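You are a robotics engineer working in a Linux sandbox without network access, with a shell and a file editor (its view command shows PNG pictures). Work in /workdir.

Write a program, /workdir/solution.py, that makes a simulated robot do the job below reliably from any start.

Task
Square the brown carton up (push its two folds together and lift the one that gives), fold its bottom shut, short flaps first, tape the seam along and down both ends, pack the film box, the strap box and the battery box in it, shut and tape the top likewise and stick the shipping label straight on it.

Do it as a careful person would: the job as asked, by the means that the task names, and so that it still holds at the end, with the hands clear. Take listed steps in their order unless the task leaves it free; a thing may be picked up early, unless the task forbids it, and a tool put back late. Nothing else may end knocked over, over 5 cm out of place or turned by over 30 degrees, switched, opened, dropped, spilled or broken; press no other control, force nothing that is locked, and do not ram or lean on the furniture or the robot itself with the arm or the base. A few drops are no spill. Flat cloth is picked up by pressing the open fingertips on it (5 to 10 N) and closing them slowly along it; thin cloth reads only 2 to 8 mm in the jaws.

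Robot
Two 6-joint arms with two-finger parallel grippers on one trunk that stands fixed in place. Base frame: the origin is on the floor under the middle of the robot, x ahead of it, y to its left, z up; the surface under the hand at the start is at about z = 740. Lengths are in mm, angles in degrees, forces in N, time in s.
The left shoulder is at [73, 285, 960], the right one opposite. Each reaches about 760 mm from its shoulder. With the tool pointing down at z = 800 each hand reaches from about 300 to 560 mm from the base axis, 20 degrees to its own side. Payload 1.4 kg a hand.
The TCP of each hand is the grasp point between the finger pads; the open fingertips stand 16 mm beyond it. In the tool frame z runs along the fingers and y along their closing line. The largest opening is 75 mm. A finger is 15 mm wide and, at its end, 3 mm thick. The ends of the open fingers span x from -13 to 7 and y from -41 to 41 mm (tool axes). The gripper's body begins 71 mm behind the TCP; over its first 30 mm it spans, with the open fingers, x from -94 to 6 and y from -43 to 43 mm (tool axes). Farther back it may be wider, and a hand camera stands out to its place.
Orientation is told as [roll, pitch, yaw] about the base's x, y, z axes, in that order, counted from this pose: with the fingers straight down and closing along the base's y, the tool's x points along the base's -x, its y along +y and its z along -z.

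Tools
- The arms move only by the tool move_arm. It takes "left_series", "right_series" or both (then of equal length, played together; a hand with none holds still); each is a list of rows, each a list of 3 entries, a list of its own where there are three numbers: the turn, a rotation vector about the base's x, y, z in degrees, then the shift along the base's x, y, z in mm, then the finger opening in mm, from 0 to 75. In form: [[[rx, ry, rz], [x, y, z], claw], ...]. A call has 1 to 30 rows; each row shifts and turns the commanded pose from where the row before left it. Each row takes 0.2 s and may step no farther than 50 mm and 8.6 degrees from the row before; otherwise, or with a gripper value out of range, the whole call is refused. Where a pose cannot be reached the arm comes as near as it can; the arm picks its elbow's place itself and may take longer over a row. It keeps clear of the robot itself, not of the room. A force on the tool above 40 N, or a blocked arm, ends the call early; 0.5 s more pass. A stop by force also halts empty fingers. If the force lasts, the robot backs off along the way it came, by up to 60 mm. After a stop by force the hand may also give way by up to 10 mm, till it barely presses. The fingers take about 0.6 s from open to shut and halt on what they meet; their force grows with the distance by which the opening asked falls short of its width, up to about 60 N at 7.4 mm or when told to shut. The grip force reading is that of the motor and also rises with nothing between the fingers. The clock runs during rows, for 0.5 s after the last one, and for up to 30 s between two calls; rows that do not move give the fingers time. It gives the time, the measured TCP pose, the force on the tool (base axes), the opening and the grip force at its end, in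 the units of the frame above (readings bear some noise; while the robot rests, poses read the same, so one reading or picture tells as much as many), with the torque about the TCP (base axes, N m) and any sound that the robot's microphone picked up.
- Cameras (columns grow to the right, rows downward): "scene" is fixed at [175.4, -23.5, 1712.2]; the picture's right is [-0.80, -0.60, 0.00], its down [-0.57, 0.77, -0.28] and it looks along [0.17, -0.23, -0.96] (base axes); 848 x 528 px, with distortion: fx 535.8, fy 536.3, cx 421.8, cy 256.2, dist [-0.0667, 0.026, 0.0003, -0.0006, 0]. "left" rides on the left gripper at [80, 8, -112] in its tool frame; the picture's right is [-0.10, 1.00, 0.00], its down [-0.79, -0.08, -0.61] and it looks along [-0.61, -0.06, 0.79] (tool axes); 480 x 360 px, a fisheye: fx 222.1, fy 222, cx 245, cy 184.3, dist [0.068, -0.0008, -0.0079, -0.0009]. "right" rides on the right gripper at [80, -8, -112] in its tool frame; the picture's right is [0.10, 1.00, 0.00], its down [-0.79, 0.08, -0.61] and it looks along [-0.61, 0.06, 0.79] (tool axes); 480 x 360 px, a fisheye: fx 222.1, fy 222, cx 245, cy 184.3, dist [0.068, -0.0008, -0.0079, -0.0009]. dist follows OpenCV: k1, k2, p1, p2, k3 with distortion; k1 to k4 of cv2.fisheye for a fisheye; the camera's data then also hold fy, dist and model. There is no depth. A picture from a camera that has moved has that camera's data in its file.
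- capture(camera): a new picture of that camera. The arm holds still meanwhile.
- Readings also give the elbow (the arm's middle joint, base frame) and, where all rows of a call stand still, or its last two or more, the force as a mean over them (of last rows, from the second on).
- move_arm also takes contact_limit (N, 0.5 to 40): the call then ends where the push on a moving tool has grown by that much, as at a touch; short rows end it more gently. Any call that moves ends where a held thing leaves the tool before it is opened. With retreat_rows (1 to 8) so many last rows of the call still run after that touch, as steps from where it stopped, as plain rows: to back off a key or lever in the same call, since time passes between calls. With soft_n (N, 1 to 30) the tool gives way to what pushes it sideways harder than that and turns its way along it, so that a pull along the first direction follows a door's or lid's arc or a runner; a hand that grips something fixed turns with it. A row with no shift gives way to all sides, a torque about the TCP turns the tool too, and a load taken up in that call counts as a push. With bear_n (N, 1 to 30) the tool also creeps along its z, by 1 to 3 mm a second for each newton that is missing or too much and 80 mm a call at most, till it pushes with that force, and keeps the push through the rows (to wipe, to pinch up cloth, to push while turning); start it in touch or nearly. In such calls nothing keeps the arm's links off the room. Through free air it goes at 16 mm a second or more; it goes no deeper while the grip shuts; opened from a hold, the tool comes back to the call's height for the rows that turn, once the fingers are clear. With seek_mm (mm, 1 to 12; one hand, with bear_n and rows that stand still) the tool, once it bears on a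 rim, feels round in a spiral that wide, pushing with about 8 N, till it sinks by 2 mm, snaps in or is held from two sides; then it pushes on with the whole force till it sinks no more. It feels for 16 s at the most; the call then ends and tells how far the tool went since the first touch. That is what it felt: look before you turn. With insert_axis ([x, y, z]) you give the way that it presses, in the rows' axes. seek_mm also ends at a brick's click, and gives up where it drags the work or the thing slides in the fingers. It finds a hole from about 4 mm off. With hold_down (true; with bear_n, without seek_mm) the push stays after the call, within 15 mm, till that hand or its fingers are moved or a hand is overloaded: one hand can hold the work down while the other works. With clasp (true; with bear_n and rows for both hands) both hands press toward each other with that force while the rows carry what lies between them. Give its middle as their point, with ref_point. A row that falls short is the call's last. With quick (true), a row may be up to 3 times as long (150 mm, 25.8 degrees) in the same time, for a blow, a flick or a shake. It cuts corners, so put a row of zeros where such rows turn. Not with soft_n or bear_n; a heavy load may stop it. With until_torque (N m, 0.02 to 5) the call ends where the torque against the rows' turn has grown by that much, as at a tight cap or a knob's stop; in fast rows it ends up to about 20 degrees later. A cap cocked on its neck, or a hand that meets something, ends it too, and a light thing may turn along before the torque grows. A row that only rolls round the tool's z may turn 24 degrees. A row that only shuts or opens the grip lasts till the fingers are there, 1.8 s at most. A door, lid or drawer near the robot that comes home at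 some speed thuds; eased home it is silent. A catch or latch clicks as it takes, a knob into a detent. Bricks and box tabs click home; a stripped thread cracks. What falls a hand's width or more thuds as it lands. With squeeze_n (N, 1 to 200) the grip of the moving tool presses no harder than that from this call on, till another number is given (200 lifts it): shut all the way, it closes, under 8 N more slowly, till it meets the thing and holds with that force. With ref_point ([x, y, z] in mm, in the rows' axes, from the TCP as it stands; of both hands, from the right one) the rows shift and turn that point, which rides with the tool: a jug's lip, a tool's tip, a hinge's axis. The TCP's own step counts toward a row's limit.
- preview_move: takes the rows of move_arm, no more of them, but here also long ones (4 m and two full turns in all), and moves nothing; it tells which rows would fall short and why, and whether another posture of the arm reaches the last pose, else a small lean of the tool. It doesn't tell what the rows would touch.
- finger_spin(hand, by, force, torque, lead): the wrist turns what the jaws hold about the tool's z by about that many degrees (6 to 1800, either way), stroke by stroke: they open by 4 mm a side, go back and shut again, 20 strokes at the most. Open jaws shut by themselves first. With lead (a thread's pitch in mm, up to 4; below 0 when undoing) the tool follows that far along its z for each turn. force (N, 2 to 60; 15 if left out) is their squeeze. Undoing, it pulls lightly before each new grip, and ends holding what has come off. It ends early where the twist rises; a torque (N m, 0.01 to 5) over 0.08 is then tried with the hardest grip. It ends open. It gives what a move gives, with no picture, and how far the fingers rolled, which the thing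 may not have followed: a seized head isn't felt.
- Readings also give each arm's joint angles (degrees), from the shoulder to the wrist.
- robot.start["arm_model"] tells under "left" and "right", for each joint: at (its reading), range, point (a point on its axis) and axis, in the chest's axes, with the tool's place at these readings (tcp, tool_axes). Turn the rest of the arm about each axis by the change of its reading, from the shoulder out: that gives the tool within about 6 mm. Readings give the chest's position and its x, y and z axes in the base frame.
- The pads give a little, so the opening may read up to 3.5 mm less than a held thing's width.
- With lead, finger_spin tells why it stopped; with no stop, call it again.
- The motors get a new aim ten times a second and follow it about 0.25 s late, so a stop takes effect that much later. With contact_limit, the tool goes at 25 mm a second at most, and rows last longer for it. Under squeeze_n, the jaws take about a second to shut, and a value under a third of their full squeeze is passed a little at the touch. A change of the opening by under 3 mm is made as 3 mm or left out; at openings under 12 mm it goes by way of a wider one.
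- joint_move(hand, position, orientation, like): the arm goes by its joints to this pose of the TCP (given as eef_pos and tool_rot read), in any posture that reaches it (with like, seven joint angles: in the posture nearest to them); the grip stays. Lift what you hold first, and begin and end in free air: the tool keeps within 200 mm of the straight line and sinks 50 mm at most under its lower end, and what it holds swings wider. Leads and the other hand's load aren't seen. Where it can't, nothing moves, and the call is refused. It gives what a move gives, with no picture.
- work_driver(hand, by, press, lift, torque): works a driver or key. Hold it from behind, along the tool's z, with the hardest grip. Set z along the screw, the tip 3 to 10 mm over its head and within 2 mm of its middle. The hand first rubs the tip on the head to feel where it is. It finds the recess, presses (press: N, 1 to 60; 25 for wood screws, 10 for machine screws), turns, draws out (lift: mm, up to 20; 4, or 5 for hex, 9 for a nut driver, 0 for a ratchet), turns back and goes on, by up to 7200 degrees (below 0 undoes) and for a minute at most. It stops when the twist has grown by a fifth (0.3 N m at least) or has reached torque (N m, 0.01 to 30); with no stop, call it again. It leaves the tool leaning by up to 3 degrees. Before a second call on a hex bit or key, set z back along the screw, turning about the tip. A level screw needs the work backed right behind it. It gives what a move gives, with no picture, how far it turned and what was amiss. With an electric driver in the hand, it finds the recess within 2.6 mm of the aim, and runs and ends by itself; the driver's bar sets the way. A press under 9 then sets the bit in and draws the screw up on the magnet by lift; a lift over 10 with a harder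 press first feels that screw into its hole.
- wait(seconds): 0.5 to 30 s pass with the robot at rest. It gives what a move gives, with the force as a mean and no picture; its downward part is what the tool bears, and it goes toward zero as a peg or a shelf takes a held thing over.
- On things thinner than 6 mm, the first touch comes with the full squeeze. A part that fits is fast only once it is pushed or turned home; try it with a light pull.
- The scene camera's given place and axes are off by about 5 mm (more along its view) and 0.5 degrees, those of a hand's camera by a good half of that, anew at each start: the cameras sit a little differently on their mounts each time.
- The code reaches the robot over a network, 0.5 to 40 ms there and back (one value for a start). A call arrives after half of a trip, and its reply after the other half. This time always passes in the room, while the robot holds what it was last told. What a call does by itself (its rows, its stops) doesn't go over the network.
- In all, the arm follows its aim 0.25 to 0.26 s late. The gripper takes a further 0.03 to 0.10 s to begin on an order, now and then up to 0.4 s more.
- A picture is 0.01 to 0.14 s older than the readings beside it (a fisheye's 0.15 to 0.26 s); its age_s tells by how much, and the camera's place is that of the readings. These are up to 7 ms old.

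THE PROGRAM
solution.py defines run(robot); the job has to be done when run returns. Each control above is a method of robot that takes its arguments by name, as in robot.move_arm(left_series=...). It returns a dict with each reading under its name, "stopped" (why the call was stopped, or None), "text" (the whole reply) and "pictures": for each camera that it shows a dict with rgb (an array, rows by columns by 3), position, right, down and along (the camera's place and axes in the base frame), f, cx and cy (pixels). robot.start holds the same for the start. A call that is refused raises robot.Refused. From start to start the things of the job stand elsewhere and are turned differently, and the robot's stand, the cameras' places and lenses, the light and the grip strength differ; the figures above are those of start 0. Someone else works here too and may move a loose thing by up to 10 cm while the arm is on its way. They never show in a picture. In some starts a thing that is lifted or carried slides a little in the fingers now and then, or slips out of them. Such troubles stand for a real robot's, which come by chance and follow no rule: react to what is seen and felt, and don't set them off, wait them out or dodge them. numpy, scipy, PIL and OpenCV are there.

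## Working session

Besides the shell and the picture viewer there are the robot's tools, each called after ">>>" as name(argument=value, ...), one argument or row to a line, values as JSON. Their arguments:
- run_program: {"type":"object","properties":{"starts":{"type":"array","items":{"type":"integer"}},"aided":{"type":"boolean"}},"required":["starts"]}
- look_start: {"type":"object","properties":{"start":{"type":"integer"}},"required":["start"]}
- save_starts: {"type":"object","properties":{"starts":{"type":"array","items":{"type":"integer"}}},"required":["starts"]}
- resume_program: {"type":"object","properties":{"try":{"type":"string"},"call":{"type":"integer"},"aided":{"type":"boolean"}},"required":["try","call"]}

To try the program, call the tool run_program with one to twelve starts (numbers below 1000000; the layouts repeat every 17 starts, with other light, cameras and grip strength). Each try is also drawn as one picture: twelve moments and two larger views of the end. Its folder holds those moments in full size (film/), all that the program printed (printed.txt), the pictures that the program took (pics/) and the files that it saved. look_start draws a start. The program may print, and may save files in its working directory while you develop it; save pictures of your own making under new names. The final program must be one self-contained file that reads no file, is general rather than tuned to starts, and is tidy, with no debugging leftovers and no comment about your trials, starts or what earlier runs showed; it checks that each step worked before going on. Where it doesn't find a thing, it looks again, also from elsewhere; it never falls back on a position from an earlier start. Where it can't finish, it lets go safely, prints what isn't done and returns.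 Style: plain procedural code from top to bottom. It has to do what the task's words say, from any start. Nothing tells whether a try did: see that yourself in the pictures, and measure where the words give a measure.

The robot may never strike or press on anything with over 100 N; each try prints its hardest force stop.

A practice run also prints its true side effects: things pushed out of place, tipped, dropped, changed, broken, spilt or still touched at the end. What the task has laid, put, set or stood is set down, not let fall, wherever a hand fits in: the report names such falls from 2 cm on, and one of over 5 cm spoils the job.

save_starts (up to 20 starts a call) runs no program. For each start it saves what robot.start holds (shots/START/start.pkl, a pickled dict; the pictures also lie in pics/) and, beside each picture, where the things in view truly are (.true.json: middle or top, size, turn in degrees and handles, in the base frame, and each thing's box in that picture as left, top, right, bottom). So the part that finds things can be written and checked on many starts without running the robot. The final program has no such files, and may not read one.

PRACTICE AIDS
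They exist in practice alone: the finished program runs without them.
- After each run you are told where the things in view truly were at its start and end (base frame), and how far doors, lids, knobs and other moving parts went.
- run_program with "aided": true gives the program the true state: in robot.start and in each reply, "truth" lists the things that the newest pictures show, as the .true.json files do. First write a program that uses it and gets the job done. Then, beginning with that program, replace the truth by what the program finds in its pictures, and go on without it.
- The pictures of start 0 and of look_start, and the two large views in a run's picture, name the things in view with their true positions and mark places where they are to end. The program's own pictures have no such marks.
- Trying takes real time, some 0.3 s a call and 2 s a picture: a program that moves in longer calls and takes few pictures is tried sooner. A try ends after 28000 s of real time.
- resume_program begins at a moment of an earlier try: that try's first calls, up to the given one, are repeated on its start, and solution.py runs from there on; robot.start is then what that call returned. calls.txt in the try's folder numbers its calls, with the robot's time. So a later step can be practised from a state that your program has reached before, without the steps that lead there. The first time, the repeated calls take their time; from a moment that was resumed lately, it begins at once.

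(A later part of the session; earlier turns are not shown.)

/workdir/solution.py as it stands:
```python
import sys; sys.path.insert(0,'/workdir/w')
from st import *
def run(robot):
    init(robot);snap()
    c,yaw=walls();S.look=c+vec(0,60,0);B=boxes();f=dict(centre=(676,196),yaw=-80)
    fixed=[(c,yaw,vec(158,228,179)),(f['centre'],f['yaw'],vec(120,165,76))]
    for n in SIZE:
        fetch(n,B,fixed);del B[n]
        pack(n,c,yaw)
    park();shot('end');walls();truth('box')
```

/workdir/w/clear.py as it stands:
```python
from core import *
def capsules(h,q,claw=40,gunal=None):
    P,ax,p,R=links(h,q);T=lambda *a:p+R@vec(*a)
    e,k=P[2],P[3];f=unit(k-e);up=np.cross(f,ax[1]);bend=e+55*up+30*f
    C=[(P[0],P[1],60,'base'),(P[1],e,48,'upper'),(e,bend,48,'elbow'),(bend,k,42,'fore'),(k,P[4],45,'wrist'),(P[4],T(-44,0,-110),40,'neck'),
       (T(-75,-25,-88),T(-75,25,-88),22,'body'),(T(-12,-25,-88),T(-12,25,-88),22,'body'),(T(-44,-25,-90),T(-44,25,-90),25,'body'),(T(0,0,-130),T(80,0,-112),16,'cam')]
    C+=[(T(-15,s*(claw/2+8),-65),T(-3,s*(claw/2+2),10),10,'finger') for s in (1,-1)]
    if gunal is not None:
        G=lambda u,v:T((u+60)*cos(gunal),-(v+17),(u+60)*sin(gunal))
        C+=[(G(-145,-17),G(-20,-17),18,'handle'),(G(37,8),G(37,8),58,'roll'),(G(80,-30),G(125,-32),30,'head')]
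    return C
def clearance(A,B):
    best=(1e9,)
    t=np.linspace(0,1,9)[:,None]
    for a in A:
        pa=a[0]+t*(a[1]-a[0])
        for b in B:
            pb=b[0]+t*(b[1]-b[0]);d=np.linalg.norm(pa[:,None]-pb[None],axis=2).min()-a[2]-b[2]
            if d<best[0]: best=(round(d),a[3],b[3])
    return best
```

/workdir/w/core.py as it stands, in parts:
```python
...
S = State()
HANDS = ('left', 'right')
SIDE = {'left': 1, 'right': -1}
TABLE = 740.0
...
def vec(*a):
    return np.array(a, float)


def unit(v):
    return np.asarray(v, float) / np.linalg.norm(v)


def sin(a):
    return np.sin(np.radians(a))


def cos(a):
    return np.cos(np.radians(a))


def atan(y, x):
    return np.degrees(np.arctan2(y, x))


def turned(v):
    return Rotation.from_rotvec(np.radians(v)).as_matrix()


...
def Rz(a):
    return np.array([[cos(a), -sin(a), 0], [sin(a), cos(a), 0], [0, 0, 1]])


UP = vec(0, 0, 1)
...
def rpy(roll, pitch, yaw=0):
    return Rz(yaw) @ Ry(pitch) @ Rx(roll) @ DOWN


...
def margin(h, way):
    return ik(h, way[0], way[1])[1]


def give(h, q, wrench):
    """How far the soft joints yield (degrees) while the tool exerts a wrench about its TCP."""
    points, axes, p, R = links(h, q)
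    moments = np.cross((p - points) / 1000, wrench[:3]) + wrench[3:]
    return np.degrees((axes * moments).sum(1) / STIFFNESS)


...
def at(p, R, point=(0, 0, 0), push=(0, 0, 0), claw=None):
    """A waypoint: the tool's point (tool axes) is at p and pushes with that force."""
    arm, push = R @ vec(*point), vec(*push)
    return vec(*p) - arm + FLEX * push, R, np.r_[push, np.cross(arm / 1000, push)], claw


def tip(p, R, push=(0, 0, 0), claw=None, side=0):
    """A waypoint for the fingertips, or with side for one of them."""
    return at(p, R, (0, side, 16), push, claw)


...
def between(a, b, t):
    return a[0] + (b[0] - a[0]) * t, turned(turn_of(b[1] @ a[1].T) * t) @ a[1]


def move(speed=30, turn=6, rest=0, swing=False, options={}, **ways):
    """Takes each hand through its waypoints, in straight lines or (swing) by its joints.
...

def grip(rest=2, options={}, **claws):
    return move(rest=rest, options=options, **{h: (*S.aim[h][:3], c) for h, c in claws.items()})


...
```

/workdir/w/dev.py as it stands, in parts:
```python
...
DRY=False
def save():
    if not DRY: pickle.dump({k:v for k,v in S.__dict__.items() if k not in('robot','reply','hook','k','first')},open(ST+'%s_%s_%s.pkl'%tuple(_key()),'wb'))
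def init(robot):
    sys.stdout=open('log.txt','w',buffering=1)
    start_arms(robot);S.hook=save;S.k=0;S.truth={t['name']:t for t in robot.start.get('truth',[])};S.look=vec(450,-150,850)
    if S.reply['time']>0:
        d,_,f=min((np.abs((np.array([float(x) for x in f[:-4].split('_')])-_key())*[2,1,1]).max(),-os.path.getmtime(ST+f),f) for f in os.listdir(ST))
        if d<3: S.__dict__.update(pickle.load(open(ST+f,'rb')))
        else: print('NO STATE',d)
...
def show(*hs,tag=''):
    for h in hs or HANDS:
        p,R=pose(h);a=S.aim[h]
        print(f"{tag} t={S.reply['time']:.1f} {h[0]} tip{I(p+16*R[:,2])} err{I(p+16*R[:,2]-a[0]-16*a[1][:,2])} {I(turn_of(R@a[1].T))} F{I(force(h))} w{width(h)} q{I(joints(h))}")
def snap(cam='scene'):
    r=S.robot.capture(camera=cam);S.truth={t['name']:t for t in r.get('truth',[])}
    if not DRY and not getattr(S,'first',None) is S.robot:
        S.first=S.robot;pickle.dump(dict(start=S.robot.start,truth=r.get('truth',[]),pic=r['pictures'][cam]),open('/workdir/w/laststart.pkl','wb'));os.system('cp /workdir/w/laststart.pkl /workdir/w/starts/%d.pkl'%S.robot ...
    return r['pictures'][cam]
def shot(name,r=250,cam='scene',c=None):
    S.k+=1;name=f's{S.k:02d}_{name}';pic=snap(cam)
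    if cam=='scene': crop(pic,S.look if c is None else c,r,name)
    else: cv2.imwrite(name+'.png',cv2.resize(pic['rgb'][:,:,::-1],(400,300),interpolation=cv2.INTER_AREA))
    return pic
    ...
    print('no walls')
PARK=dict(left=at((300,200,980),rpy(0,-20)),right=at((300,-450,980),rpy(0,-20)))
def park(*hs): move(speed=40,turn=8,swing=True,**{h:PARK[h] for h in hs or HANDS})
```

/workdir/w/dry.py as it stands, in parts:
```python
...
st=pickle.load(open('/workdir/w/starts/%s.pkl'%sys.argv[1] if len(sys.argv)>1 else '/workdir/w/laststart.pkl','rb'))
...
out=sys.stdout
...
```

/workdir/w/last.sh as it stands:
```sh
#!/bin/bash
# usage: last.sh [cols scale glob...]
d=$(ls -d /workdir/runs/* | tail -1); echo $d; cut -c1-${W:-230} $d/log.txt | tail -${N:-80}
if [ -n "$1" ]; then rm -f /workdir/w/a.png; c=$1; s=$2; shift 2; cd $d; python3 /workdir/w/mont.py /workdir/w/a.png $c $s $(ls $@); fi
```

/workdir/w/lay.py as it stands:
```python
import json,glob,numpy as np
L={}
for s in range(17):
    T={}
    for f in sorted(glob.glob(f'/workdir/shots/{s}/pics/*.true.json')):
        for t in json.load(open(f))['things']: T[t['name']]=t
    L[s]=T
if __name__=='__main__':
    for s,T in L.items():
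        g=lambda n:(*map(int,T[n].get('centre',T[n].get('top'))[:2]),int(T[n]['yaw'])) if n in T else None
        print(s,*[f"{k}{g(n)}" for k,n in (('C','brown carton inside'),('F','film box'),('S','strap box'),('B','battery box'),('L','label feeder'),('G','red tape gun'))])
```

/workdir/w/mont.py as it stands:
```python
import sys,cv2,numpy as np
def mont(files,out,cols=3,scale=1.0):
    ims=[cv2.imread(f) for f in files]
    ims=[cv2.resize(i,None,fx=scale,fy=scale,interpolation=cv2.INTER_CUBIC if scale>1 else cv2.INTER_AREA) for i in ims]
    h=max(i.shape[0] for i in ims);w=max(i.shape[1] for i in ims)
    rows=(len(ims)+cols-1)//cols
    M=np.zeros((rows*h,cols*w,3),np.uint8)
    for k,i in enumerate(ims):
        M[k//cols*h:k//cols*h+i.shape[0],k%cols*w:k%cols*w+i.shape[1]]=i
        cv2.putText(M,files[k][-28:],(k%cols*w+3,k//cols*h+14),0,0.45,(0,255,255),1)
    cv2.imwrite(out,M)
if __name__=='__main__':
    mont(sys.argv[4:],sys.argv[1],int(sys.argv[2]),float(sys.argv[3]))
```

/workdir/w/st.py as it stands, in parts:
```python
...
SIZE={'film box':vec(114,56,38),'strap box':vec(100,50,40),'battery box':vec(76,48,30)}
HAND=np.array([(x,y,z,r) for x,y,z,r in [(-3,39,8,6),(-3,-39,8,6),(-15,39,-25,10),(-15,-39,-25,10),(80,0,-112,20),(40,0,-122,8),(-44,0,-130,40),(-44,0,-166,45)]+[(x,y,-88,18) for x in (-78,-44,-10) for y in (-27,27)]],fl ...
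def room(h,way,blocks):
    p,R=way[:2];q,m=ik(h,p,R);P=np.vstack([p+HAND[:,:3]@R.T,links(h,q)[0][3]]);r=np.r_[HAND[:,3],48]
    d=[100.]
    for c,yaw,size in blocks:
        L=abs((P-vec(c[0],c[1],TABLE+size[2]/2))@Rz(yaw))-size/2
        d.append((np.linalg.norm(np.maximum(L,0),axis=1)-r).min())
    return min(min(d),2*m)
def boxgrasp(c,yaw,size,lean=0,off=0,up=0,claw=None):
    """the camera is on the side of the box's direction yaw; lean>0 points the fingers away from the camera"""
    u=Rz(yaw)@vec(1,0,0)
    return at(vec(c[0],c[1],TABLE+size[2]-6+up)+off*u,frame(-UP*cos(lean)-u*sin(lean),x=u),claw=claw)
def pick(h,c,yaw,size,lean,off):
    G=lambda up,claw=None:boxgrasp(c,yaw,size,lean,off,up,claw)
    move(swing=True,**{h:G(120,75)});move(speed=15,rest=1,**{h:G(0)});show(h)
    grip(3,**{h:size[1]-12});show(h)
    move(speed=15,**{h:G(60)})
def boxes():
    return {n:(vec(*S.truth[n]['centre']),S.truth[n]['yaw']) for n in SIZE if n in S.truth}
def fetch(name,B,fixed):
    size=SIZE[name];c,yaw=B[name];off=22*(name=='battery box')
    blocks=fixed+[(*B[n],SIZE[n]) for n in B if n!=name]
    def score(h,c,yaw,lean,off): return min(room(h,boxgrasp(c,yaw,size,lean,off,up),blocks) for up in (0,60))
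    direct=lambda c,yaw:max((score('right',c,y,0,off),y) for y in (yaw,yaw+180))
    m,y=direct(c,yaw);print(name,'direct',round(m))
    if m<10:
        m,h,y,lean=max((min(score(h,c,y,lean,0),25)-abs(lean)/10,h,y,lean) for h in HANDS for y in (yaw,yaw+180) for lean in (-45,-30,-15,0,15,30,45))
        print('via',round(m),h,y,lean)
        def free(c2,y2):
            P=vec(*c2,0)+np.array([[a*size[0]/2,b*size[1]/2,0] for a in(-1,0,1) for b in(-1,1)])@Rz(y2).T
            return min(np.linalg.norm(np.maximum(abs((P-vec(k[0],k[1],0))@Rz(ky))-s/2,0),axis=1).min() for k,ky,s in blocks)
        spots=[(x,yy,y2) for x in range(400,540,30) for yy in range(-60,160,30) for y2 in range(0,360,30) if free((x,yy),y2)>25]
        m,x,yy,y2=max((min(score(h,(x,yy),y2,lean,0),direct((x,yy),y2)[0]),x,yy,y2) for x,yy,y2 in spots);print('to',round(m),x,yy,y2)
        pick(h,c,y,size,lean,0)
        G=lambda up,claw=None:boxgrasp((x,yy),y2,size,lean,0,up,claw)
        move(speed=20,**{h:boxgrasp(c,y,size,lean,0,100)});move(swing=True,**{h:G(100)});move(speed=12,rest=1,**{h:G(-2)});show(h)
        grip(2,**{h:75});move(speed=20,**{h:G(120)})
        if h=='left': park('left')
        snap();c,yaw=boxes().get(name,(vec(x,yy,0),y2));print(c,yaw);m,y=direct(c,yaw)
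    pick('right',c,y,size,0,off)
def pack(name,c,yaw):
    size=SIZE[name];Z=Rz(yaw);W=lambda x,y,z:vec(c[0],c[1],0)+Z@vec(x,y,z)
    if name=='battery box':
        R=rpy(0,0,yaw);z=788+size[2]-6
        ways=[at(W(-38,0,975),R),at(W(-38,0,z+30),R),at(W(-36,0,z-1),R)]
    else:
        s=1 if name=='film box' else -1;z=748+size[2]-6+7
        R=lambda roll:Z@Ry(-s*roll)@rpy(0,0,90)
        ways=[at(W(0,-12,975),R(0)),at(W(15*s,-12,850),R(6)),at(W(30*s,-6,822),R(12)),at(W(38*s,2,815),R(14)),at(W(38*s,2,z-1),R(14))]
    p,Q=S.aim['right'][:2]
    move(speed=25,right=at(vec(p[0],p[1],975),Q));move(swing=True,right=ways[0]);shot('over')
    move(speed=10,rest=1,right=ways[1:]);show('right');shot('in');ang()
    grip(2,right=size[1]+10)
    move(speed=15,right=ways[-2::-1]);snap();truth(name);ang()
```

```bash
cd /workdir; python3 - <<'EOF'
import re
s=open('w/st.py').read()
a=s.index('def fetch(');b=s.index('def pack(')
s=s[:a]+'''def azimuth(h,p): return atan(p[1]-300*SIDE[h],p[0]-60)
def free(c2,y2,size,blocks):
    P=vec(c2[0],c2[1],0)+np.array([[a*size[0]/2,b*size[1]/2,0] for a in(-1,-.5,0,.5,1) for b in(-1,0,1)])@Rz(y2).T
    return min(np.linalg.norm(np.maximum(abs((P-vec(k[0],k[1],0))@Rz(ky))-s/2,0),axis=1).min() for k,ky,s in blocks)
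def plan(name,B,fixed,xmin):
    size=SIZE[name];c,yaw=B[name];off=22*(name=='battery box')
    blocks=fixed+[(*B[n],SIZE[n]) for n in B if n!=name]
    def score(h,c,yaw,lean,off): return min(room(h,boxgrasp(c,yaw,size,lean,off,up),blocks) for up in (0,60))
    direct=lambda c,yaw:max((score('right',c,y,0,off),y) for y in (yaw,yaw+180))
    m,y=direct(c,yaw)
    if m>=10: return 'direct',round(m),y,off
    m,h,y,lean=max((min(score(h,c,y,lean,0),25)-abs(lean)/10,h,y,lean) for h in HANDS for y in (yaw,yaw+180) for lean in (-30,-15,0,15,30,45))
    if m>=5:
        spots=[(x,yy,y2) for x in range(xmin,560,25) for yy in range(-150,200,25) for y2 in range(0,360,30) if np.hypot(x-60,yy+300)<540 and np.hypot(x-60,yy-300*SIDE[h])<650 and free((x,yy),y2,size,blocks)>20]
        m2,x,yy,y2=max([(min(score(h,(x,yy),y2,lean,0),direct((x,yy),y2)[0]),x,yy,y2) for x,yy,y2 in spots]+[(-99,0,0,0)])
        return 'carry',round(m),h,y,lean,round(m2),x,yy,y2
    top=vec(c[0],c[1],TABLE+size[2]);opts=[]
    for h in HANDS:
        for a in range(120,241,15):
            for d in (40,70):
                e=Rz(a)@vec(d,0,0);f=min(free(c+e*t,yaw,size,blocks) for t in(.5,1))
                if f<10: continue
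                for lean in (35,50):
                    for spin in(-90,0,90):
                        R=rpy(0,-lean,azimuth(h,c))@Rz(spin)
                        opts.append((min(min(room(h,tip(top+k,R),blocks) for k in(0,e,40*UP)),10)-min(np.hypot(*(c+e)[:2]-vec(60,300*SIDE[g])) for g in HANDS)/20,h,a,d,lean,spin))
    return ('drag',)+max(opts)
def fetch(name,B,fixed,xmin=400):
    size=SIZE[name]
    for k in range(4):
        P=plan(name,B,fixed,xmin);print(name,P);c,yaw=B[name]
        if P[0]=='direct': return pick('right',c,P[2],size,0,P[3])
        if P[0]=='carry':
            _,_,h,y,lean,_,x,yy,y2=P
            pick(h,c,y,size,lean,0)
            G=lambda up,claw=None:boxgrasp((x,yy),y2,size,lean,0,up,claw)
            move(speed=20,**{h:boxgrasp(c,y,size,lean,0,80)});move(swing=True,**{h:G(80)});move(speed=12,rest=1,**{h:G(-2)});show(h)
            grip(2,**{h:75});move(speed=20,**{h:G(80)});B[name]=(vec(x,yy,0),y2)
        else:
            _,_,h,a,d,lean,spin=P;R=rpy(0,-lean,azimuth(h,c))@Rz(spin);top=vec(c[0],c[1],TABLE+size[2]);e=Rz(a)@vec(d,0,0)
            move(swing=True,**{h:tip(top+60*UP,R,claw=0)});move(speed=10,rest=1,**{h:[tip(top+10*UP,R),tip(top,R,-3*UP)]});show(h)
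            move(speed=10,rest=1,**{h:tip(top+e,R,-3*UP+unit(e)*2)});show(h);move(speed=20,**{h:tip(top+e+60*UP,R)});B[name]=(c+e,yaw)
        park(h);snap()
        if not S.dry: B.update({n:v for n,v in boxes().items() if n in B})
        print(B[name])
'''+s[b:]
s=s.replace("def pick(h,c,yaw,size,lean,off):","def pick(h,c,yaw,size,lean,off):").replace("move(swing=True,**{h:G(120,75)})","move(swing=True,**{h:G(70,75)})")
open('w/st.py','w').write(s)
s=open('w/dev.py').read().replace("S.hook=save;","S.hook=save;S.dry=DRY;").replace("'k','first'","'k','first','dry'");open('w/dev.py','w').write(s)
EOF
cat > w/t14.py <<'EOF'
import sys;sys.path.insert(0,'/workdir/w')
from st import *
from lay import L
for s,T in L.items():
    B={n:(vec(*T[n]['centre']),T[n]['yaw']) for n in SIZE};lb=T['shipping label']
    lo=min(B[n][0][1]-abs(sin(B[n][1]))*SIZE[n][0]/2-abs(cos(B[n][1]))*SIZE[n][1]/2 for n in B)
    t=T['brown carton inside'];edge=np.clip(t['top'][0]-170,150,350)
    c=vec(420,min(-200,lo-114-60),0)
    fixed=[(c,0,vec(158,228,179)),(vec(*lb['centre'])+Rz(lb['yaw']+90)@vec(14,0,0),lb['yaw'],vec(120,142,76))];out=[]
    for n in SIZE:
        for k in range(3):
            P=plan(n,B,fixed,int(edge)+70);out.append(n[0]+':'+' '.join(str(round(x)) if not isinstance(x,str) else x for x in P))
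            if P[0]=='direct': out[-1]=n[0]+str(P[1]);break
            B[n]=(vec(P[6],P[7],0),P[8]) if P[0]=='carry' else (B[n][0]+Rz(P[3])@vec(P[4],0,0),B[n][1])
        del B[n]
    print(s,round(c[1]),out)
EOF
time python3 w/t14.py; python3 w/dry.py
```

```text
0 -293 ['f16', 's59', 'b52']
1 -309 ['f:carry 22 right -176 30 63 347 0 150', 'f63', 's30', 'b:carry 24 left 185 15 76 347 -50 180', 'b76']
2 -315 ['f:carry 22 right 159 30 43 305 100 150', 'f49', 's49', 'b:carry 24 left 162 15 84 305 -50 180', 'b84']
3 -200 ['f:drag -14 right 150 70 50 0', 'f:carry 21 left -99 0 24 313 -25 240', 'f38', 's46', 'b:carry 25 left 271 0 65 313 25 210', 'b65']
4 -200 ['f:carry 24 left 192 15 59 285 25 60', 'f61', 's:carry 25 left 215 0 66 285 25 180', 's66', 'b:carry 25 left 104 0 71 285 25 210', 'b71']
5 -314 ['f:carry 22 right 167 30 63 220 -25 180', 'f63', 's56', 'b33']
6 -266 ['f:carry 15 right -140 30 49 255 -75 270', 'f58', 's34', 'b77']
7 -200 ['f:carry 22 left 175 30 60 246 -25 90', 'f61', 's:carry 25 left 235 0 74 246 0 210', 's74', 'b:carry 25 left 280 0 77 246 25 210', 'b77']
8 -200 ['f:carry 22 left 173 30 9 455 -25 180', 'f:carry 10 right 180 15 9 455 -25 180', 'f:carry 10 right 180 15 9 455 -25 180', 's:carry 25 left -156 0 55 330 25 180', 's55', 'b:carry 25 left 128 0 62 330 25 210', 'b62']
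9 -200 ['f:carry 9 left 173 0 77 220 0 60', 'f77', 's:carry 25 left 191 0 76 220 0 90', 's77', 'b:carry 19 left -166 30 87 220 -25 60', 'b87']
10 -256 ['f:drag -19 right 225 40 35 -90', 'f:carry 12 right 200 30 4 552 -125 270', 'f:carry 7 right 270 15 4 552 -125 270', 's15', 'b:carry 25 left 255 0 49 402 0 210', 'b49']
11 -200 ['f:carry 25 left 178 0 63 300 25 180', 'f63', 's:carry 22 left 159 30 63 300 25 180', 's63', 'b:carry 24 left 160 15 69 300 25 210', 'b69']
12 -311 ['f20', 's46', 'b:carry 25 left -158 0 82 245 0 60', 'b82']
13 -286 ['f:drag -20 right 195 70 50 0', 'f:carry 20 right 158 45 20 545 -125 120', 'f22', 's30', 'b37']
14 -200 ['f24', 's35', 'b:carry 24 left 172 15 87 220 -25 60', 'b87']
15 -200 ['f:drag -20 right 180 70 50 -90', 'f:carry 15 left 205 45 45 366 25 180', 'f45', 's:carry 25 left 150 0 46 366 50 150', 's46', 'b:carry 25 left 124 0 55 366 25 180', 'b55']
16 -200 ['f:carry 22 left 181 30 73 248 0 90', 'f73', 's:carry 25 left 172 0 73 248 0 210', 's73', 'b:carry 25 left 62 0 77 248 25 210', 'b77']
UNREACH right [400.  25. 975.] [  49.   50.   33.   96.   90. -101.]
UNREACH right [400.  50. 975.] [ 51.  61.  14. 105.  90. -99.]
UNREACH right [378.  25. 975.] [ 42.  61.  14. 105.  90.  42.]
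dry ok
real	0m28.421s
user	0m28.510s
sys	0m0.052s
```

```bash
cd /workdir; python3 - <<'EOF'
s=open('w/core.py').read()
s=s.replace('''def give(h, q, wrench):''','''def azimuth(h, p):
    return atan(p[1] - 300 * SIDE[h], p[0] - 60)


def eased(h, way):
    """The waypoint, with the fingers leaning outward as far as its reach asks."""
    axis = Rz(azimuth(h, way[0])) @ vec(0, -1, 0)
    leaning = [(way[0], turned(axis * a) @ way[1], *way[2:]) for a in range(0, 60, 4)]
    return next((w for w in leaning if margin(h, w) > 4), max(leaning, key=lambda w: margin(h, w)))


def give(h, q, wrench):''')
open('w/core.py','w').write(s)
s=open('w/st.py').read()
s=s.replace("def azimuth(h,p): return atan(p[1]-300*SIDE[h],p[0]-60)\n","")
s=s.replace("move(speed=25,right=at(vec(p[0],p[1],975),Q))","move(speed=25,right=eased('right',at(vec(p[0],p[1],975),Q)))")
open('w/st.py','w').write(s)
EOF
python3 w/dry.py
```

```text
dry ok
```

>>> resume_program(
  try="050_start15",
  call=157,
  aided=true,
)

```text
start 15: the program ran to its end; ended at 457 s after 81 calls; force stops 0; side effects: order is still touched; order left top is still touched; order front top is still touched; picture: runs/052_start15/film.png
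truly, at the start (base frame, mm): film box middle [684.0, 59.0, 759.0], turned 25.0 degrees; brown carton inside top [466.0, -91.0, 818.0], turned -99.0 degrees; strap box middle [438.0, 132.0, 760.0], turned -30.0 degrees; battery box middle [488.0, 291.0, 755.0], turned -56.0 degrees; shipping label middle [651.0, 192.0, 815.0], turned -80.0 degrees; brown carton front bottom flap middle [422.0, -84.0, 742.0], turned to 0.0 degrees (shut 90.0, open 0.0); brown carton left bottom flap middle [432.0, -50.0, 748.0], turned to 0.0 degrees (shut 90.0, open 0.0); brown carton back bottom flap middle [398.0, -232.0, 751.0], turned to 0.0 degrees (shut 90.0, open 0.0); brown carton right bottom flap middle [397.0, -268.0, 744.0], turned to -0.0 degrees (shut 90.0, open 0.0); brown carton left wall middle [516.0, -64.0, 748.0], turned to 2.0 degrees (shut 90.0, open 0.0); brown carton back wall middle [486.0, -246.0, 751.0], turned to 178.0 degrees (shut 90.0, open 0.0); brown carton right wall middle [481.0, -281.0, 744.0], turned to 2.0 degrees (shut 90.0, open 0.0); brown carton left top flap middle [599.0, -77.0, 748.0], turned to 0.0 degrees (shut 90.0, open 0.0); brown carton front top flap middle [598.0, -113.0, 742.0], turned to 0.0 degrees (shut 90.0, open 0.0); label feeder middle [676.0, 196.0, 777.0], turned -80.0 degrees; brown carton back top flap middle [574.0, -261.0, 751.0], turned to 0.0 degrees (shut 90.0, open 0.0)
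truly, at the end (base frame, mm): brown carton middle [247.0, -415.0, 1010.0], turned -143.0 degrees; film box middle [644.0, 48.0, 759.0], turned 38.0 degrees; strap box middle [380.0, -177.0, 760.0], turned -90.0 degrees; battery box middle [394.0, 20.0, 755.0], turned 2.0 degrees; shipping label middle [651.0, 192.0, 815.0], turned -80.0 degrees; brown carton front top flap middle [244.0, -503.0, 1020.0], turned to -1.3 degrees (shut 90.0, open 0.0); brown carton front bottom flap middle [212.0, -362.0, 1009.0], turned to 89.8 degrees (shut 90.0, open 0.0); brown carton left bottom flap middle [185.0, -356.0, 1084.0], turned to 89.7 degrees (shut 90.0, open 0.0); brown carton right bottom flap middle [162.0, -372.0, 939.0], turned to 89.7 degrees (shut 90.0, open 0.0); brown carton left wall middle [186.0, -399.0, 1127.0], turned to 87.5 degrees (shut 90.0, open 0.0); brown carton right wall middle [155.0, -423.0, 907.0], turned to 87.5 degrees (shut 90.0, open 0.0); brown carton right top flap middle [152.0, -507.0, 917.0], turned to 1.2 degrees (shut 90.0, open 0.0); brown carton left top flap middle [183.0, -483.0, 1139.0], turned to -3.7 degrees (shut 90.0, open 0.0); brown carton back wall middle [95.0, -406.0, 1024.0], turned to 92.5 degrees (shut 90.0, open 0.0); brown carton back top flap middle [91.0, -494.0, 1034.0], turned to 1.1 degrees (shut 90.0, open 0.0); red tape gun middle [549.0, -501.0, 769.0], turned 29.0 degrees
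truly, parts that move: brown carton front bottom flap turns from 90 (shut) to 0 (open) degrees: 0 at the start, 0 to 90.3 on the way, 89.8 at the end; brown carton left bottom flap turns from 90 (shut) to 0 (open) degrees: 0 at the start, 0 to 89.9 on the way, 89.7 at the end; brown carton back bottom flap turns from 90 (shut) to 0 (open) degrees: 0 at the start, 0 to 89.1 on the way, 88.3 at the end; brown carton right bottom flap turns from 90 (shut) to 0 (open) degrees: -0 at the start, -0 to 89.9 on the way, 89.7 at the end; brown carton left wall turns from 90 (shut) to 0 (open) degrees: 2 at the start, 2 to 87.5 on the way, 87.5 at the end; brown carton back wall turns from 90 (shut) to 0 (open) degrees: 178 at the start, 92.5 to 178 on the way, 92.5 at the end; brown carton right wall turns from 90 (shut) to 0 (open) degrees: 2 at the start, 2 to 87.5 on the way, 87.5 at the end; brown carton left top flap turns from 90 (shut) to 0 (open) degrees: 0 at the start, -6.5 to 0 on the way, -3.7 at the end
```

```bash
cd /workdir; w/last.sh 4 1 's*.png'
```

```text
/workdir/runs/052_start15
carton [417 -187 794] -2
film box ('drag', np.float64(-20.207490792848056), 'right', 180, 70, 50, -90)
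 t=308.2 r tip[672 62 771] err[-12 3 -6] [-1 2 -1] F[-9 -6 8] w0.0 q[35 80 39 13 95 -85]
 t=310.6 r tip[611 59 772] err[-2 0 -5] [0 0 -2] F[8 5 0] w0.0 q[39 64 73 -6 99 -82]
(array([628.,  55., 759.]), 28.0)
film box ('drag', np.float64(-17.75018017959523), 'right', 180, 70, 50, 0)
STOP stopped in row 8 (right hand): the arm was blocked (hand on something outside); the commanded pose is now the measured one
 t=323.8 r tip[628 63 803] err[0 0 0] [0 0 0] F[1 0 1] w0.0 q[33 65 56 8 90 2]
 t=326.1 r tip[570 58 805] err[13 3 28] [1 -3 0] F[9 3 5] w0.0 q[36 52 82 -7 93 2]
(array([628.,  55., 759.]), 28.0)
film box ('drag', np.float64(-17.75018017959523), 'right', 180, 70, 50, 0)
STOP stopped in row 8 (right hand): the arm was blocked (hand on something outside); the commanded pose is now the measured one
 t=339.0 r tip[631 61 805] err[0 0 0] [0 0 0] F[0 1 -1] w0.0 q[32 65 55 8 91 0]
 t=341.3 r tip[570 58 807] err[13 3 30] [1 -4 1] F[9 1 5] w0.0 q[36 52 83 -8 94 1]
(array([628.,  55., 759.]), 28.0)
film box ('drag', np.float64(-17.75018017959523), 'right', 180, 70, 50, 0)
 t=353.6 r tip[632 60 807] err[4 5 30] [1 -2 -1] F[-1 -1 12] w0.0 q[32 65 55 8 91 0]
 t=355.9 r tip[576 60 814] err[19 5 37] [1 -5 1] F[9 2 10] w0.0 q[36 52 83 -9 94 0]
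(array([628.,  55., 759.]), 28.0)
 t=370.8 r tip[526 -158 842] err[67 29 72] [2 -18 2] F[1 7 23] w0.0 q[26 31 102 17 102 -66]
   ang   babofl=89 batofl=1 bawa=92 frbofl=90 frtofl=-2 lebofl=90 letofl=-2 lewa=88 ribofl=90 riwa=88 ('[450 -189 854]', -39.0, 71)
    film box c=[628.0, 55.0, 759.0] y=28.0 t=0 f=[740.0, 778.0]
   ang   babofl=89 bawa=92 frbofl=90 lebofl=90 letofl=-3 lewa=87 ribofl=90 riwa=88 ('[391 -224 973]', -50.0, 71)
strap box ('carry', 25, 'left', 150.0, 0, 38, 400, 50, 150)
 t=380.4 l tip[439 129 752] err[1 -3 -6] [-1 2 -1] F[1 0 2] w75.0 q[24 55 74 53 88 -6]
 t=381.9 l tip[439 129 752] err[1 -3 -6] [-1 2 -1] F[-1 1 4] w48.6 q[24 55 74 53 88 -6]
 t=387.3 l tip[396 45 753] err[-4 -5 -3] [-1 2 0] F[0 -2 5] w48.6 q[36 56 71 54 88 6]
(array([394.,  47., 760.]), -29.0)
strap box ('direct', 37, -29.0, 0)
 t=397.7 r tip[386 51 755] err[-8 4 -3] [1 1 1] F[-1 -1 4] w75.0 q[52 55 71 53 89 -100]
 t=399.2 r tip[387 50 754] err[-7 3 -4] [0 1 1] F[1 0 6] w48.5 q[52 55 71 53 89 -100]
STOP ['right hand out of reach, approached as far as the arm can: row 1 (row 1: the arm would meet the other arm; short by 6.0 mm and 0.0 degrees)']
 t=409.3 r tip[379 -175 798] err[4 9 26] [-1 -2 0] F[1 0 2] w48.5 q[25 39 92 60 85 -63]
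   ang   babofl=89 batofl=1 frbofl=90 lebofl=90 letofl=-4 lewa=87 ribofl=90 ritofl=1 riwa=87 ('[344 -225 848]', -99.0, 58)
    strap box c=[380.0, -177.0, 760.0] y=-90.0 t=0 f=[740.0, 780.0]
   ang   babofl=89 bawa=93 frbofl=90 lebofl=90 letofl=-4 lewa=87 ribofl=90 ritofl=1 riwa=87 ('[397 -223 1007]', -55.0, 67)
battery box ('carry', 25, 'left', 124.0, 0, 44, 400, 25, 180)
 t=419.0 l tip[489 289 744] err[1 -2 -4] [0 2 0] F[-1 0 3] w74.7 q[6 55 75 52 90 -50]
 t=420.7 l tip[489 289 743] err[1 -2 -5] [0 2 0] F[1 -1 4] w47.7 q[6 55 75 52 90 -51]
 t=428.2 l tip[397 20 745] err[-3 -5 -1] [-2 1 0] F[1 0 6] w47.7 q[36 57 70 53 88 36]
(array([395.,  21., 755.]), 1.0)
battery box ('direct', 44, 181.0, 22)
 t=439.9 r tip[384 21 771] err[11 0 23] [-4 0 -1] F[2 0 2] w75.0 q[42 62 55 66 93 42]
 t=441.4 r tip[384 21 772] err[11 1 24] [-4 0 -1] F[2 2 3] w36.5 q[42 62 55 66 93 42]
STOP ['right hand out of reach, approached as far as the arm can: row 4 (row 4: joint 4 at its end (1 is at the shoulder); short by 13.0 mm and 0.0 degrees)']
 t=450.4 r tip[414 -181 826] err[33 5 31] [4 -8 0] F[9 -2 7] w35.9 q[16 29 100 43 88 18]
   ang   babofl=88 bawa=92 frbofl=90 lebofl=90 letofl=-2 lewa=87 ribofl=90 ritofl=1 riwa=87 ('[333 -150 876]', -170.0, 53)
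    battery box c=[394.0, 20.0, 755.0] y=2.0 t=0 f=[740.0, 770.0]
   ang   babofl=88 batofl=1 bawa=92 frbofl=90 lebofl=90 letofl=-4 lewa=87 ribofl=90 ritofl=1 riwa=88 ('[329 -143 1018]', -172.0, 62)
carton [170 -411 1017] -52
    battery box c=[394.0, 20.0, 755.0] y=2.0 t=0 f=[740.0, 770.0]
    film box c=[644.0, 48.0, 759.0] y=38.0 t=0 f=[740.0, 778.0]
    strap box c=[380.0, -177.0, 760.0] y=-90.0 t=0 f=[740.0, 780.0]
```

View /workdir/w/a.png

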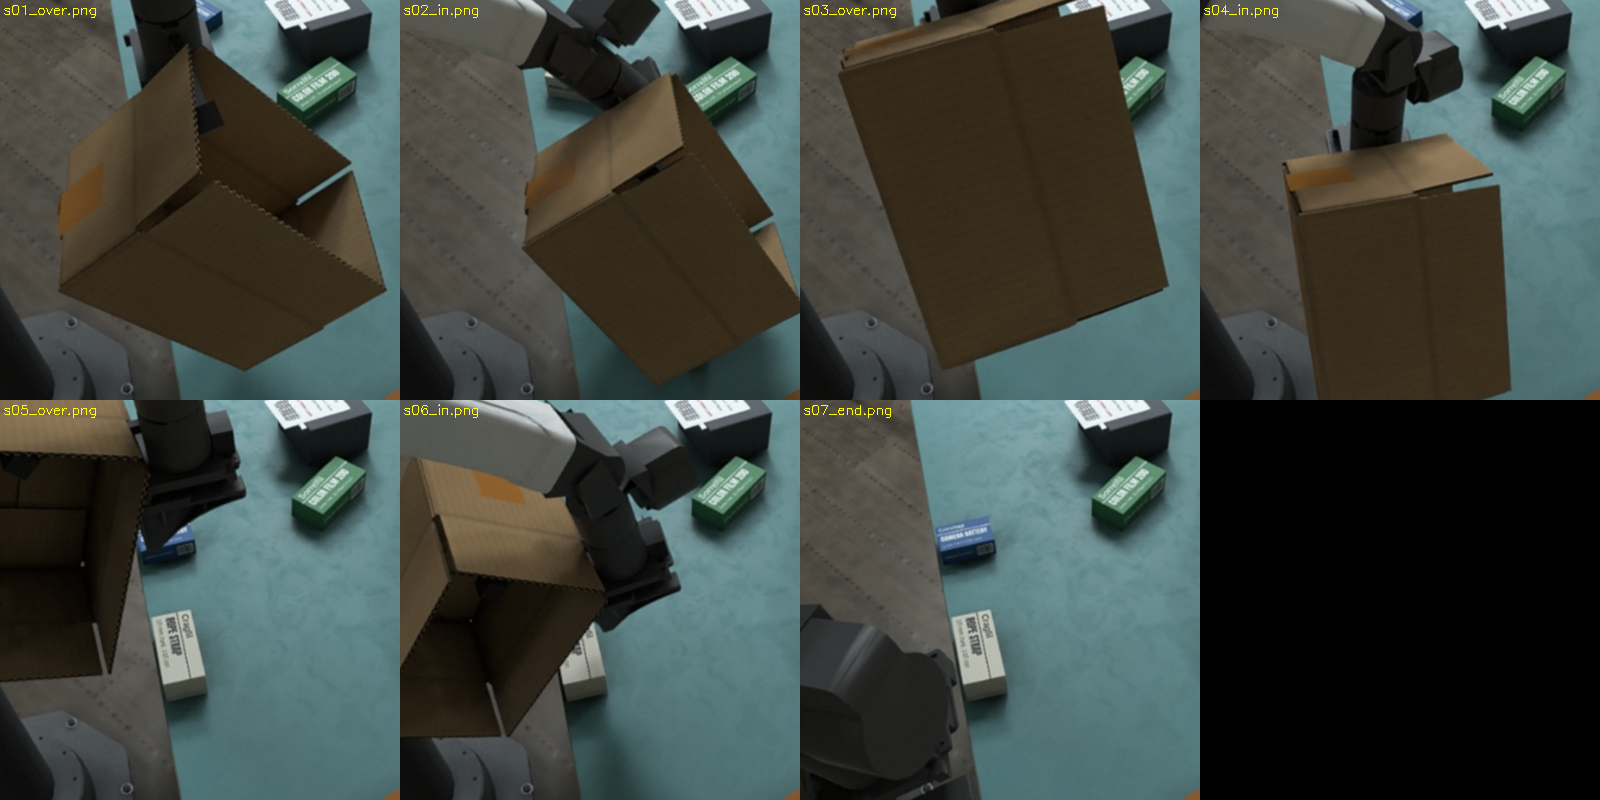

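```bash
cd /workdir/runs/052_start15; ls pics/*.png film | tr '\n' ' '; python3 /workdir/w/mont.py /workdir/w/a.png 3 0.6 $(ls pics/*.png | head -6)
```

```text
pics/196_scene.png pics/197_scene.png pics/203_scene.png pics/209_scene.png pics/215_scene.png pics/221_scene.png pics/224_scene.png pics/226_scene.png pics/229_scene.png pics/240_scene.png pics/247_scene.png pics/249_scene.png pics/252_scene.png pics/263_scene.png pics/270_scene.png pics/272_scene.png pics/275_scene.png pics/277_scene.png  film: 00_301s.png 01_301s.png 02_316s.png 03_347s.png 04_366s.png 05_376s.png 06_393s.png 07_409s.png 08_434s.png 09_450s.png 10_455s.png 11_457s.png 
```

View /workdir/w/a.png

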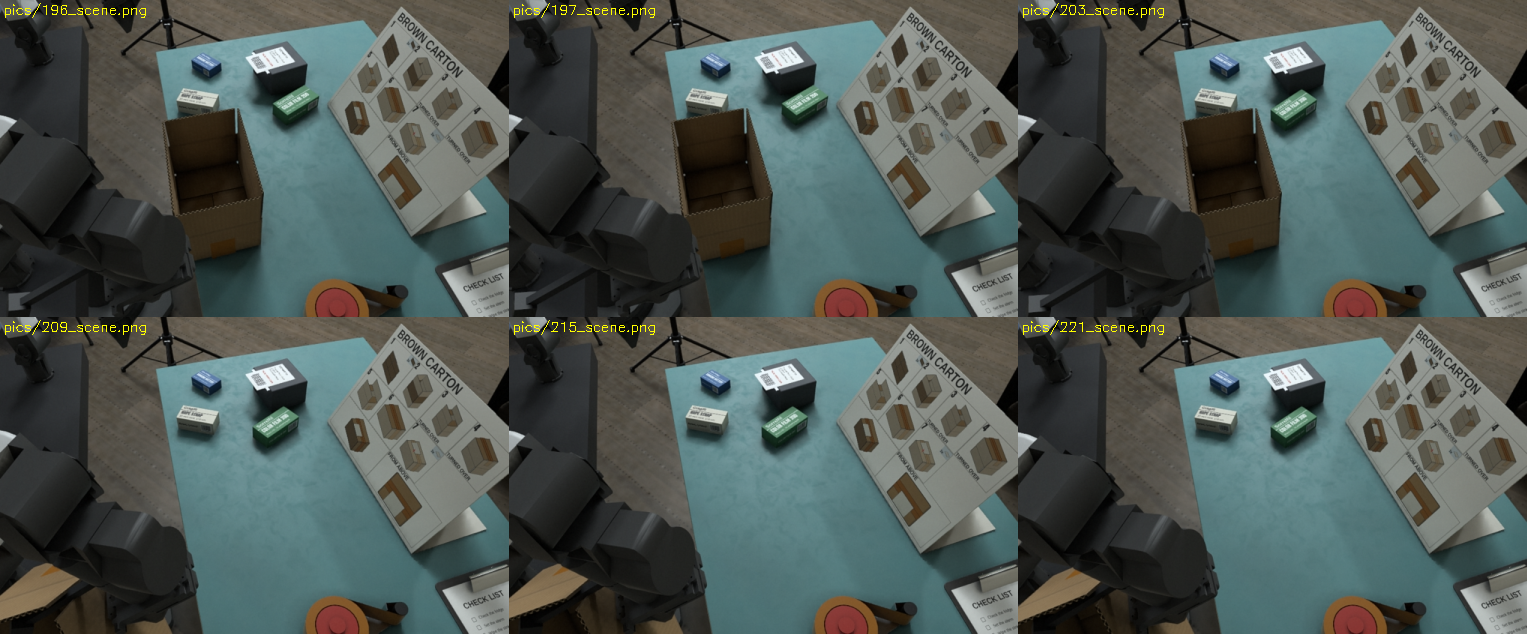

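```bash
cd /workdir; python3 - <<'EOF'
s=open('w/core.py').read()
s=s.replace('''def grip(rest=2''','''def raised(h, way, height=1010):
    return eased(h, (vec(*way[0][:2], max(way[0][2], height)), way[1], np.zeros(6), None))


def travel(speed=20, height=1010, **ways):
    """Up, across above everything on the table, and down to the waypoint."""
    low = {h: raised(h, S.aim[h], height) for h in ways if S.aim[h][0][2] < height - 5}
    high = {h: (*raised(h, w, height)[:3], w[3]) for h, w in ways.items()}
    return ((not low or move(speed=35, **low)) and move(speed=45, turn=8, swing=True, **high)
            and (all(w[0][2] >= height for w in ways.values()) or move(speed=speed, **ways)))


def grip(rest=2''')
open('w/core.py','w').write(s)
s=open('w/dev.py').read()
s=s.replace("PARK=dict(left=at((300,200,980),rpy(0,-20)),right=at((300,-450,980),rpy(0,-20)))","PARK=dict(left=at((260,480,1020),rpy(0,-20,40)),right=at((220,-560,1020),rpy(0,-20,-55)))")
s=s.replace("def park(*hs): move(speed=40,turn=8,swing=True,","def park(*hs): travel(")
open('w/dev.py','w').write(s)
s=open('w/st.py').read()
s=s.replace("move(swing=True,**{h:G(70,75)})","travel(**{h:G(70,75)})")
s=s.replace("move(speed=20,**{h:boxgrasp(c,y,size,lean,0,80)});move(swing=True,**{h:G(80)})","travel(**{h:G(60)})")
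s=s.replace("move(swing=True,**{h:tip(top+60*UP,R,claw=0)})","travel(**{h:tip(top+60*UP,R,claw=0)})")
s=s.replace("    p,Q=S.aim['right'][:2]\n    move(speed=25,right=eased('right',at(vec(p[0],p[1],975),Q)));move(swing=True,right=ways[0]);shot('over')","    ways[0]=eased('right',ways[0]);travel(right=ways[0]);shot('over')")
s=s.replace("""def room(h,way,blocks):""","""def column(h,way,blocks):
    low=(way[0]+60*UP,way[1]);top=raised(h,low)
    return min(room(h,w,blocks) for w in (way,low,between(low,top,.25),between(low,top,.5)))
def room(h,way,blocks):""")
s=s.replace("return min(room(h,boxgrasp(c,yaw,size,lean,off,up),blocks) for up in (0,60))","w=boxgrasp(c,yaw,size,lean,off);m=room(h,w,blocks);return m if m<5 else column(h,w,blocks)")
s=s.replace("return min(min(d),2*m)","return min(min(d),2*m+6)")
s=s.replace("    for k in range(4):\n        P=plan","    for k in range(6):\n        P=plan")
open('w/st.py','w').write(s)
EOF
python3 w/dry.py; grep -E "box \(" /tmp/dry/log.txt
```

```text
dry ok
film box ('drag', np.float64(-20.207490792848056), 'right', 180, 70, 50, -90)
film box ('carry', 14, 'right', 205.0, 45, 40, 400, 25, 150)
film box ('direct', 40, 330, 0)
strap box ('carry', 25, 'left', 150.0, 0, 39, 425, 50, 150)
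strap box ('direct', 39, 330, 0)
battery box ('carry', 25, 'left', 124.0, 0, 42, 400, 25, 180)
battery box ('direct', 42, 180, 22)
```

>>> resume_program(
  try="050_start15",
  call=157,
  aided=true,
)

```text
start 15: the program ran to its end; ended at 555 s after 121 calls; force stops 0; side effects: none; picture: runs/053_start15/film.png
truly, at the start (base frame, mm): film box middle [684.0, 59.0, 759.0], turned 25.0 degrees; brown carton inside top [466.0, -91.0, 818.0], turned -99.0 degrees; strap box middle [438.0, 132.0, 760.0], turned -30.0 degrees; battery box middle [488.0, 291.0, 755.0], turned -56.0 degrees; shipping label middle [651.0, 192.0, 815.0], turned -80.0 degrees; brown carton front bottom flap middle [422.0, -84.0, 742.0], turned to 0.0 degrees (shut 90.0, open 0.0); brown carton left bottom flap middle [432.0, -50.0, 748.0], turned to 0.0 degrees (shut 90.0, open 0.0); brown carton back bottom flap middle [398.0, -232.0, 751.0], turned to 0.0 degrees (shut 90.0, open 0.0); brown carton right bottom flap middle [397.0, -268.0, 744.0], turned to -0.0 degrees (shut 90.0, open 0.0); brown carton left wall middle [516.0, -64.0, 748.0], turned to 2.0 degrees (shut 90.0, open 0.0); brown carton back wall middle [486.0, -246.0, 751.0], turned to 178.0 degrees (shut 90.0, open 0.0); brown carton right wall middle [481.0, -281.0, 744.0], turned to 2.0 degrees (shut 90.0, open 0.0); brown carton left top flap middle [599.0, -77.0, 748.0], turned to 0.0 degrees (shut 90.0, open 0.0); brown carton front top flap middle [598.0, -113.0, 742.0], turned to 0.0 degrees (shut 90.0, open 0.0); label feeder middle [676.0, 196.0, 777.0], turned -80.0 degrees; brown carton back top flap middle [574.0, -261.0, 751.0], turned to 0.0 degrees (shut 90.0, open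 0.0)
truly, at the end (base frame, mm): brown carton middle [488.0, -183.0, 795.0], turned -91.0 degrees; film box middle [631.0, 53.0, 759.0], turned 30.0 degrees; strap box middle [382.0, -183.0, 768.0], turned -92.0 degrees; battery box middle [402.0, -187.0, 803.0], turned -2.0 degrees; shipping label middle [651.0, 192.0, 815.0], turned -80.0 degrees; brown carton right top flap middle [408.0, -297.0, 879.0], turned to -0.0 degrees (shut 90.0, open 0.0); brown carton right wall middle [409.0, -297.0, 794.0], turned to 87.5 degrees (shut 90.0, open 0.0); brown carton back top flap middle [333.0, -187.0, 881.0], turned to 0.8 degrees (shut 90.0, open 0.0); red tape gun middle [549.0, -501.0, 769.0], turned 29.0 degrees
truly, parts that move: brown carton front bottom flap turns from 90 (shut) to 0 (open) degrees: 0 at the start, 0 to 90.3 on the way, 90.2 at the end; brown carton left bottom flap turns from 90 (shut) to 0 (open) degrees: 0 at the start, 0 to 89.9 on the way, 89.9 at the end; brown carton back bottom flap turns from 90 (shut) to 0 (open) degrees: 0 at the start, 0 to 89.1 on the way, 89.1 at the end; brown carton right bottom flap turns from 90 (shut) to 0 (open) degrees: -0 at the start, -0 to 89.9 on the way, 89.9 at the end; brown carton left wall turns from 90 (shut) to 0 (open) degrees: 2 at the start, 2 to 87.5 on the way, 87.5 at the end; brown carton back wall turns from 90 (shut) to 0 (open) degrees: 178 at the start, 92.5 to 178 on the way, 92.5 at the end; brown carton right wall turns from 90 (shut) to 0 (open) degrees: 2 at the start, 2 to 87.5 on the way, 87.5 at the end; brown carton left top flap turns from 90 (shut) to 0 (open) degrees: 0 at the start, 0 to 0 on the way, 0 at the end
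```

```bash
cd /workdir; w/last.sh 4 1 's*.png'
```

```text
/workdir/runs/053_start15
carton [417 -187 794] -2
film box ('drag', np.float64(-20.207490792848056), 'right', 180, 70, 50, -90)
 t=312.7 r tip[671 63 771] err[-13 4 -6] [0 2 -1] F[-2 -1 7] w0.0 q[35 80 39 13 94 -85]
 t=315.0 r tip[611 58 772] err[-3 -1 -5] [0 0 -2] F[9 5 0] w0.0 q[39 64 73 -7 99 -82]
(array([630.,  56., 759.]), 28.0)
film box ('drag', np.float64(-17.817979797246238), 'right', 180, 70, 50, 0)
 t=335.9 r tip[623 59 777] err[-7 3 0] [0 2 -1] F[-2 -2 7] w0.0 q[33 68 55 9 91 2]
 t=338.2 r tip[536 47 741] err[-24 -9 -36] [-2 6 0] F[8 6 -2] w0.0 q[37 56 84 -4 93 5]
(array([630.,  56., 759.]), 28.0)
film box ('drag', np.float64(-17.817979797246238), 'right', 180, 70, 50, 0)
 t=357.4 r tip[624 58 777] err[-6 2 0] [0 1 -1] F[-4 -2 7] w0.0 q[32 68 54 9 91 2]
 t=359.9 r tip[537 46 741] err[-23 -10 -36] [-2 6 -1] F[8 4 -2] w0.0 q[36 56 84 -4 93 4]
(array([630.,  55., 759.]), 29.0)
film box ('drag', np.float64(-17.839944324656972), 'right', 180, 70, 50, 0)
 t=379.1 r tip[622 56 777] err[-8 1 0] [0 2 -1] F[1 1 6] w0.0 q[32 68 55 9 91 2]
 t=381.4 r tip[538 46 741] err[-22 -9 -36] [-2 5 -1] F[9 5 -3] w0.0 q[36 56 84 -4 93 4]
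(array([630.,  55., 759.]), 29.0)
film box ('drag', np.float64(-17.839944324656972), 'right', 180, 70, 50, 0)
 t=400.5 r tip[623 56 777] err[-7 1 0] [0 1 -1] F[-2 -2 6] w0.0 q[32 67 56 8 91 2]
 t=402.9 r tip[538 45 741] err[-22 -10 -36] [-2 6 -1] F[8 5 -2] w0.0 q[36 56 84 -4 93 5]
(array([631.,  54., 759.]), 30.0)
film box ('drag', np.float64(-17.906853996823077), 'right', 180, 70, 50, 0)
 t=422.1 r tip[622 56 777] err[-9 2 0] [0 1 -1] F[-2 0 6] w0.0 q[32 67 56 8 91 2]
 t=424.4 r tip[537 43 741] err[-23 -11 -36] [-2 6 -1] F[8 5 -2] w0.0 q[36 56 84 -4 93 4]
(array([631.,  53., 759.]), 30.0)
 t=443.3 r tip[452 -190 763] err[-6 -3 -7] [-1 0 -2] F[2 0 3] w0.0 q[24 36 107 25 97 -62]
   ang   babofl=89 batofl=1 bawa=92 frbofl=90 lebofl=90 lewa=88 ribofl=90 riwa=88 ('[494 -186 792]', -92.0, 89)
    film box c=[631.0, 53.0, 759.0] y=30.0 t=0 f=[740.0, 778.0]
   ang   babofl=89 batofl=1 bawa=92 frbofl=90 lewa=88 ribofl=90 riwa=88 ('[494 -186 792]', -92.0, 89)
strap box ('carry', 25, 'left', 150.0, 0, 39, 425, 50, 150)
 t=455.2 l tip[436 131 750] err[-2 -1 -8] [0 2 -1] F[0 0 1] w75.0 q[25 55 74 53 90 -7]
 t=456.7 l tip[437 130 750] err[-1 -2 -8] [0 2 -2] F[0 0 4] w48.5 q[25 55 74 52 90 -7]
 t=465.0 l tip[419 45 751] err[-6 -5 -5] [0 2 -1] F[1 -1 5] w48.5 q[35 62 60 60 89 4]
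(array([419.,  45., 760.]), -29.0)
strap box ('direct', 38, -29.0, 0)
 t=481.9 r tip[412 45 752] err[-7 0 -6] [0 0 -1] F[0 1 2] w75.0 q[50 59 66 56 90 -101]
 t=483.4 r tip[413 45 752] err[-6 0 -6] [0 -1 0] F[-3 0 5] w48.5 q[50 59 66 55 90 -101]
 t=494.8 r tip[386 -175 774] err[10 9 1] [1 -4 -1] F[0 -1 5] w48.5 q[24 41 94 53 84 -63]
   ang   babofl=89 bawa=92 frbofl=90 lebofl=90 lewa=88 ribofl=90 riwa=88 ('[493 -184 794]', -91.0, 87)
    strap box c=[382.0, -183.0, 768.0] y=-92.0 t=1 f=[748.0, 788.0]
   ang   babofl=89 bawa=92 frbofl=90 frtofl=-2 lewa=88 ribofl=90 riwa=88 ('[488 -183 795]', -91.0, 91)
battery box ('carry', 25, 'left', 124.0, 0, 42, 400, 25, 180)
 t=507.4 l tip[486 290 741] err[-2 -1 -7] [1 1 -1] F[0 0 3] w75.0 q[6 54 77 50 91 -51]
 t=509.0 l tip[487 290 740] err[-1 -1 -8] [1 1 -1] F[0 -2 4] w47.3 q[6 54 77 50 91 -51]
 t=518.9 l tip[397 27 742] err[-3 2 -4] [0 1 -1] F[0 -1 6] w47.3 q[36 58 69 54 90 35]
(array([397.,  27., 755.]), 1.0)
battery box ('direct', 43, 181.0, 22)
 t=536.2 r tip[370 26 743] err[-5 0 -5] [0 0 -1] F[1 1 3] w75.0 q[43 60 65 55 90 43]
 t=537.7 r tip[371 27 743] err[-4 0 -5] [0 0 -1] F[-2 -3 4] w48.1 q[43 60 65 55 90 43]
 t=547.6 r tip[374 -190 790] err[-7 -4 -5] [-1 1 0] F[-1 1 4] w47.9 q[17 34 102 46 90 20]
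   ang   babofl=89 bawa=92 frbofl=90 frtofl=-2 lebofl=90 lewa=88 ribofl=90 riwa=88 ('[488 -183 795]', -91.0, 91)
    battery box c=[402.0, -187.0, 803.0] y=-2.0 t=1 f=[788.0, 819.0]
   ang   babofl=89 bawa=92 frbofl=90 frtofl=-2 lebofl=90 lewa=88 ribofl=90 riwa=88 ('[488 -183 795]', -91.0, 91)
no walls
    battery box c=[402.0, -187.0, 803.0] y=-2.0 t=1 f=[788.0, 819.0]
    film box c=[631.0, 53.0, 759.0] y=30.0 t=0 f=[740.0, 778.0]
    strap box c=[382.0, -183.0, 768.0] y=-92.0 t=1 f=[748.0, 788.0]
```

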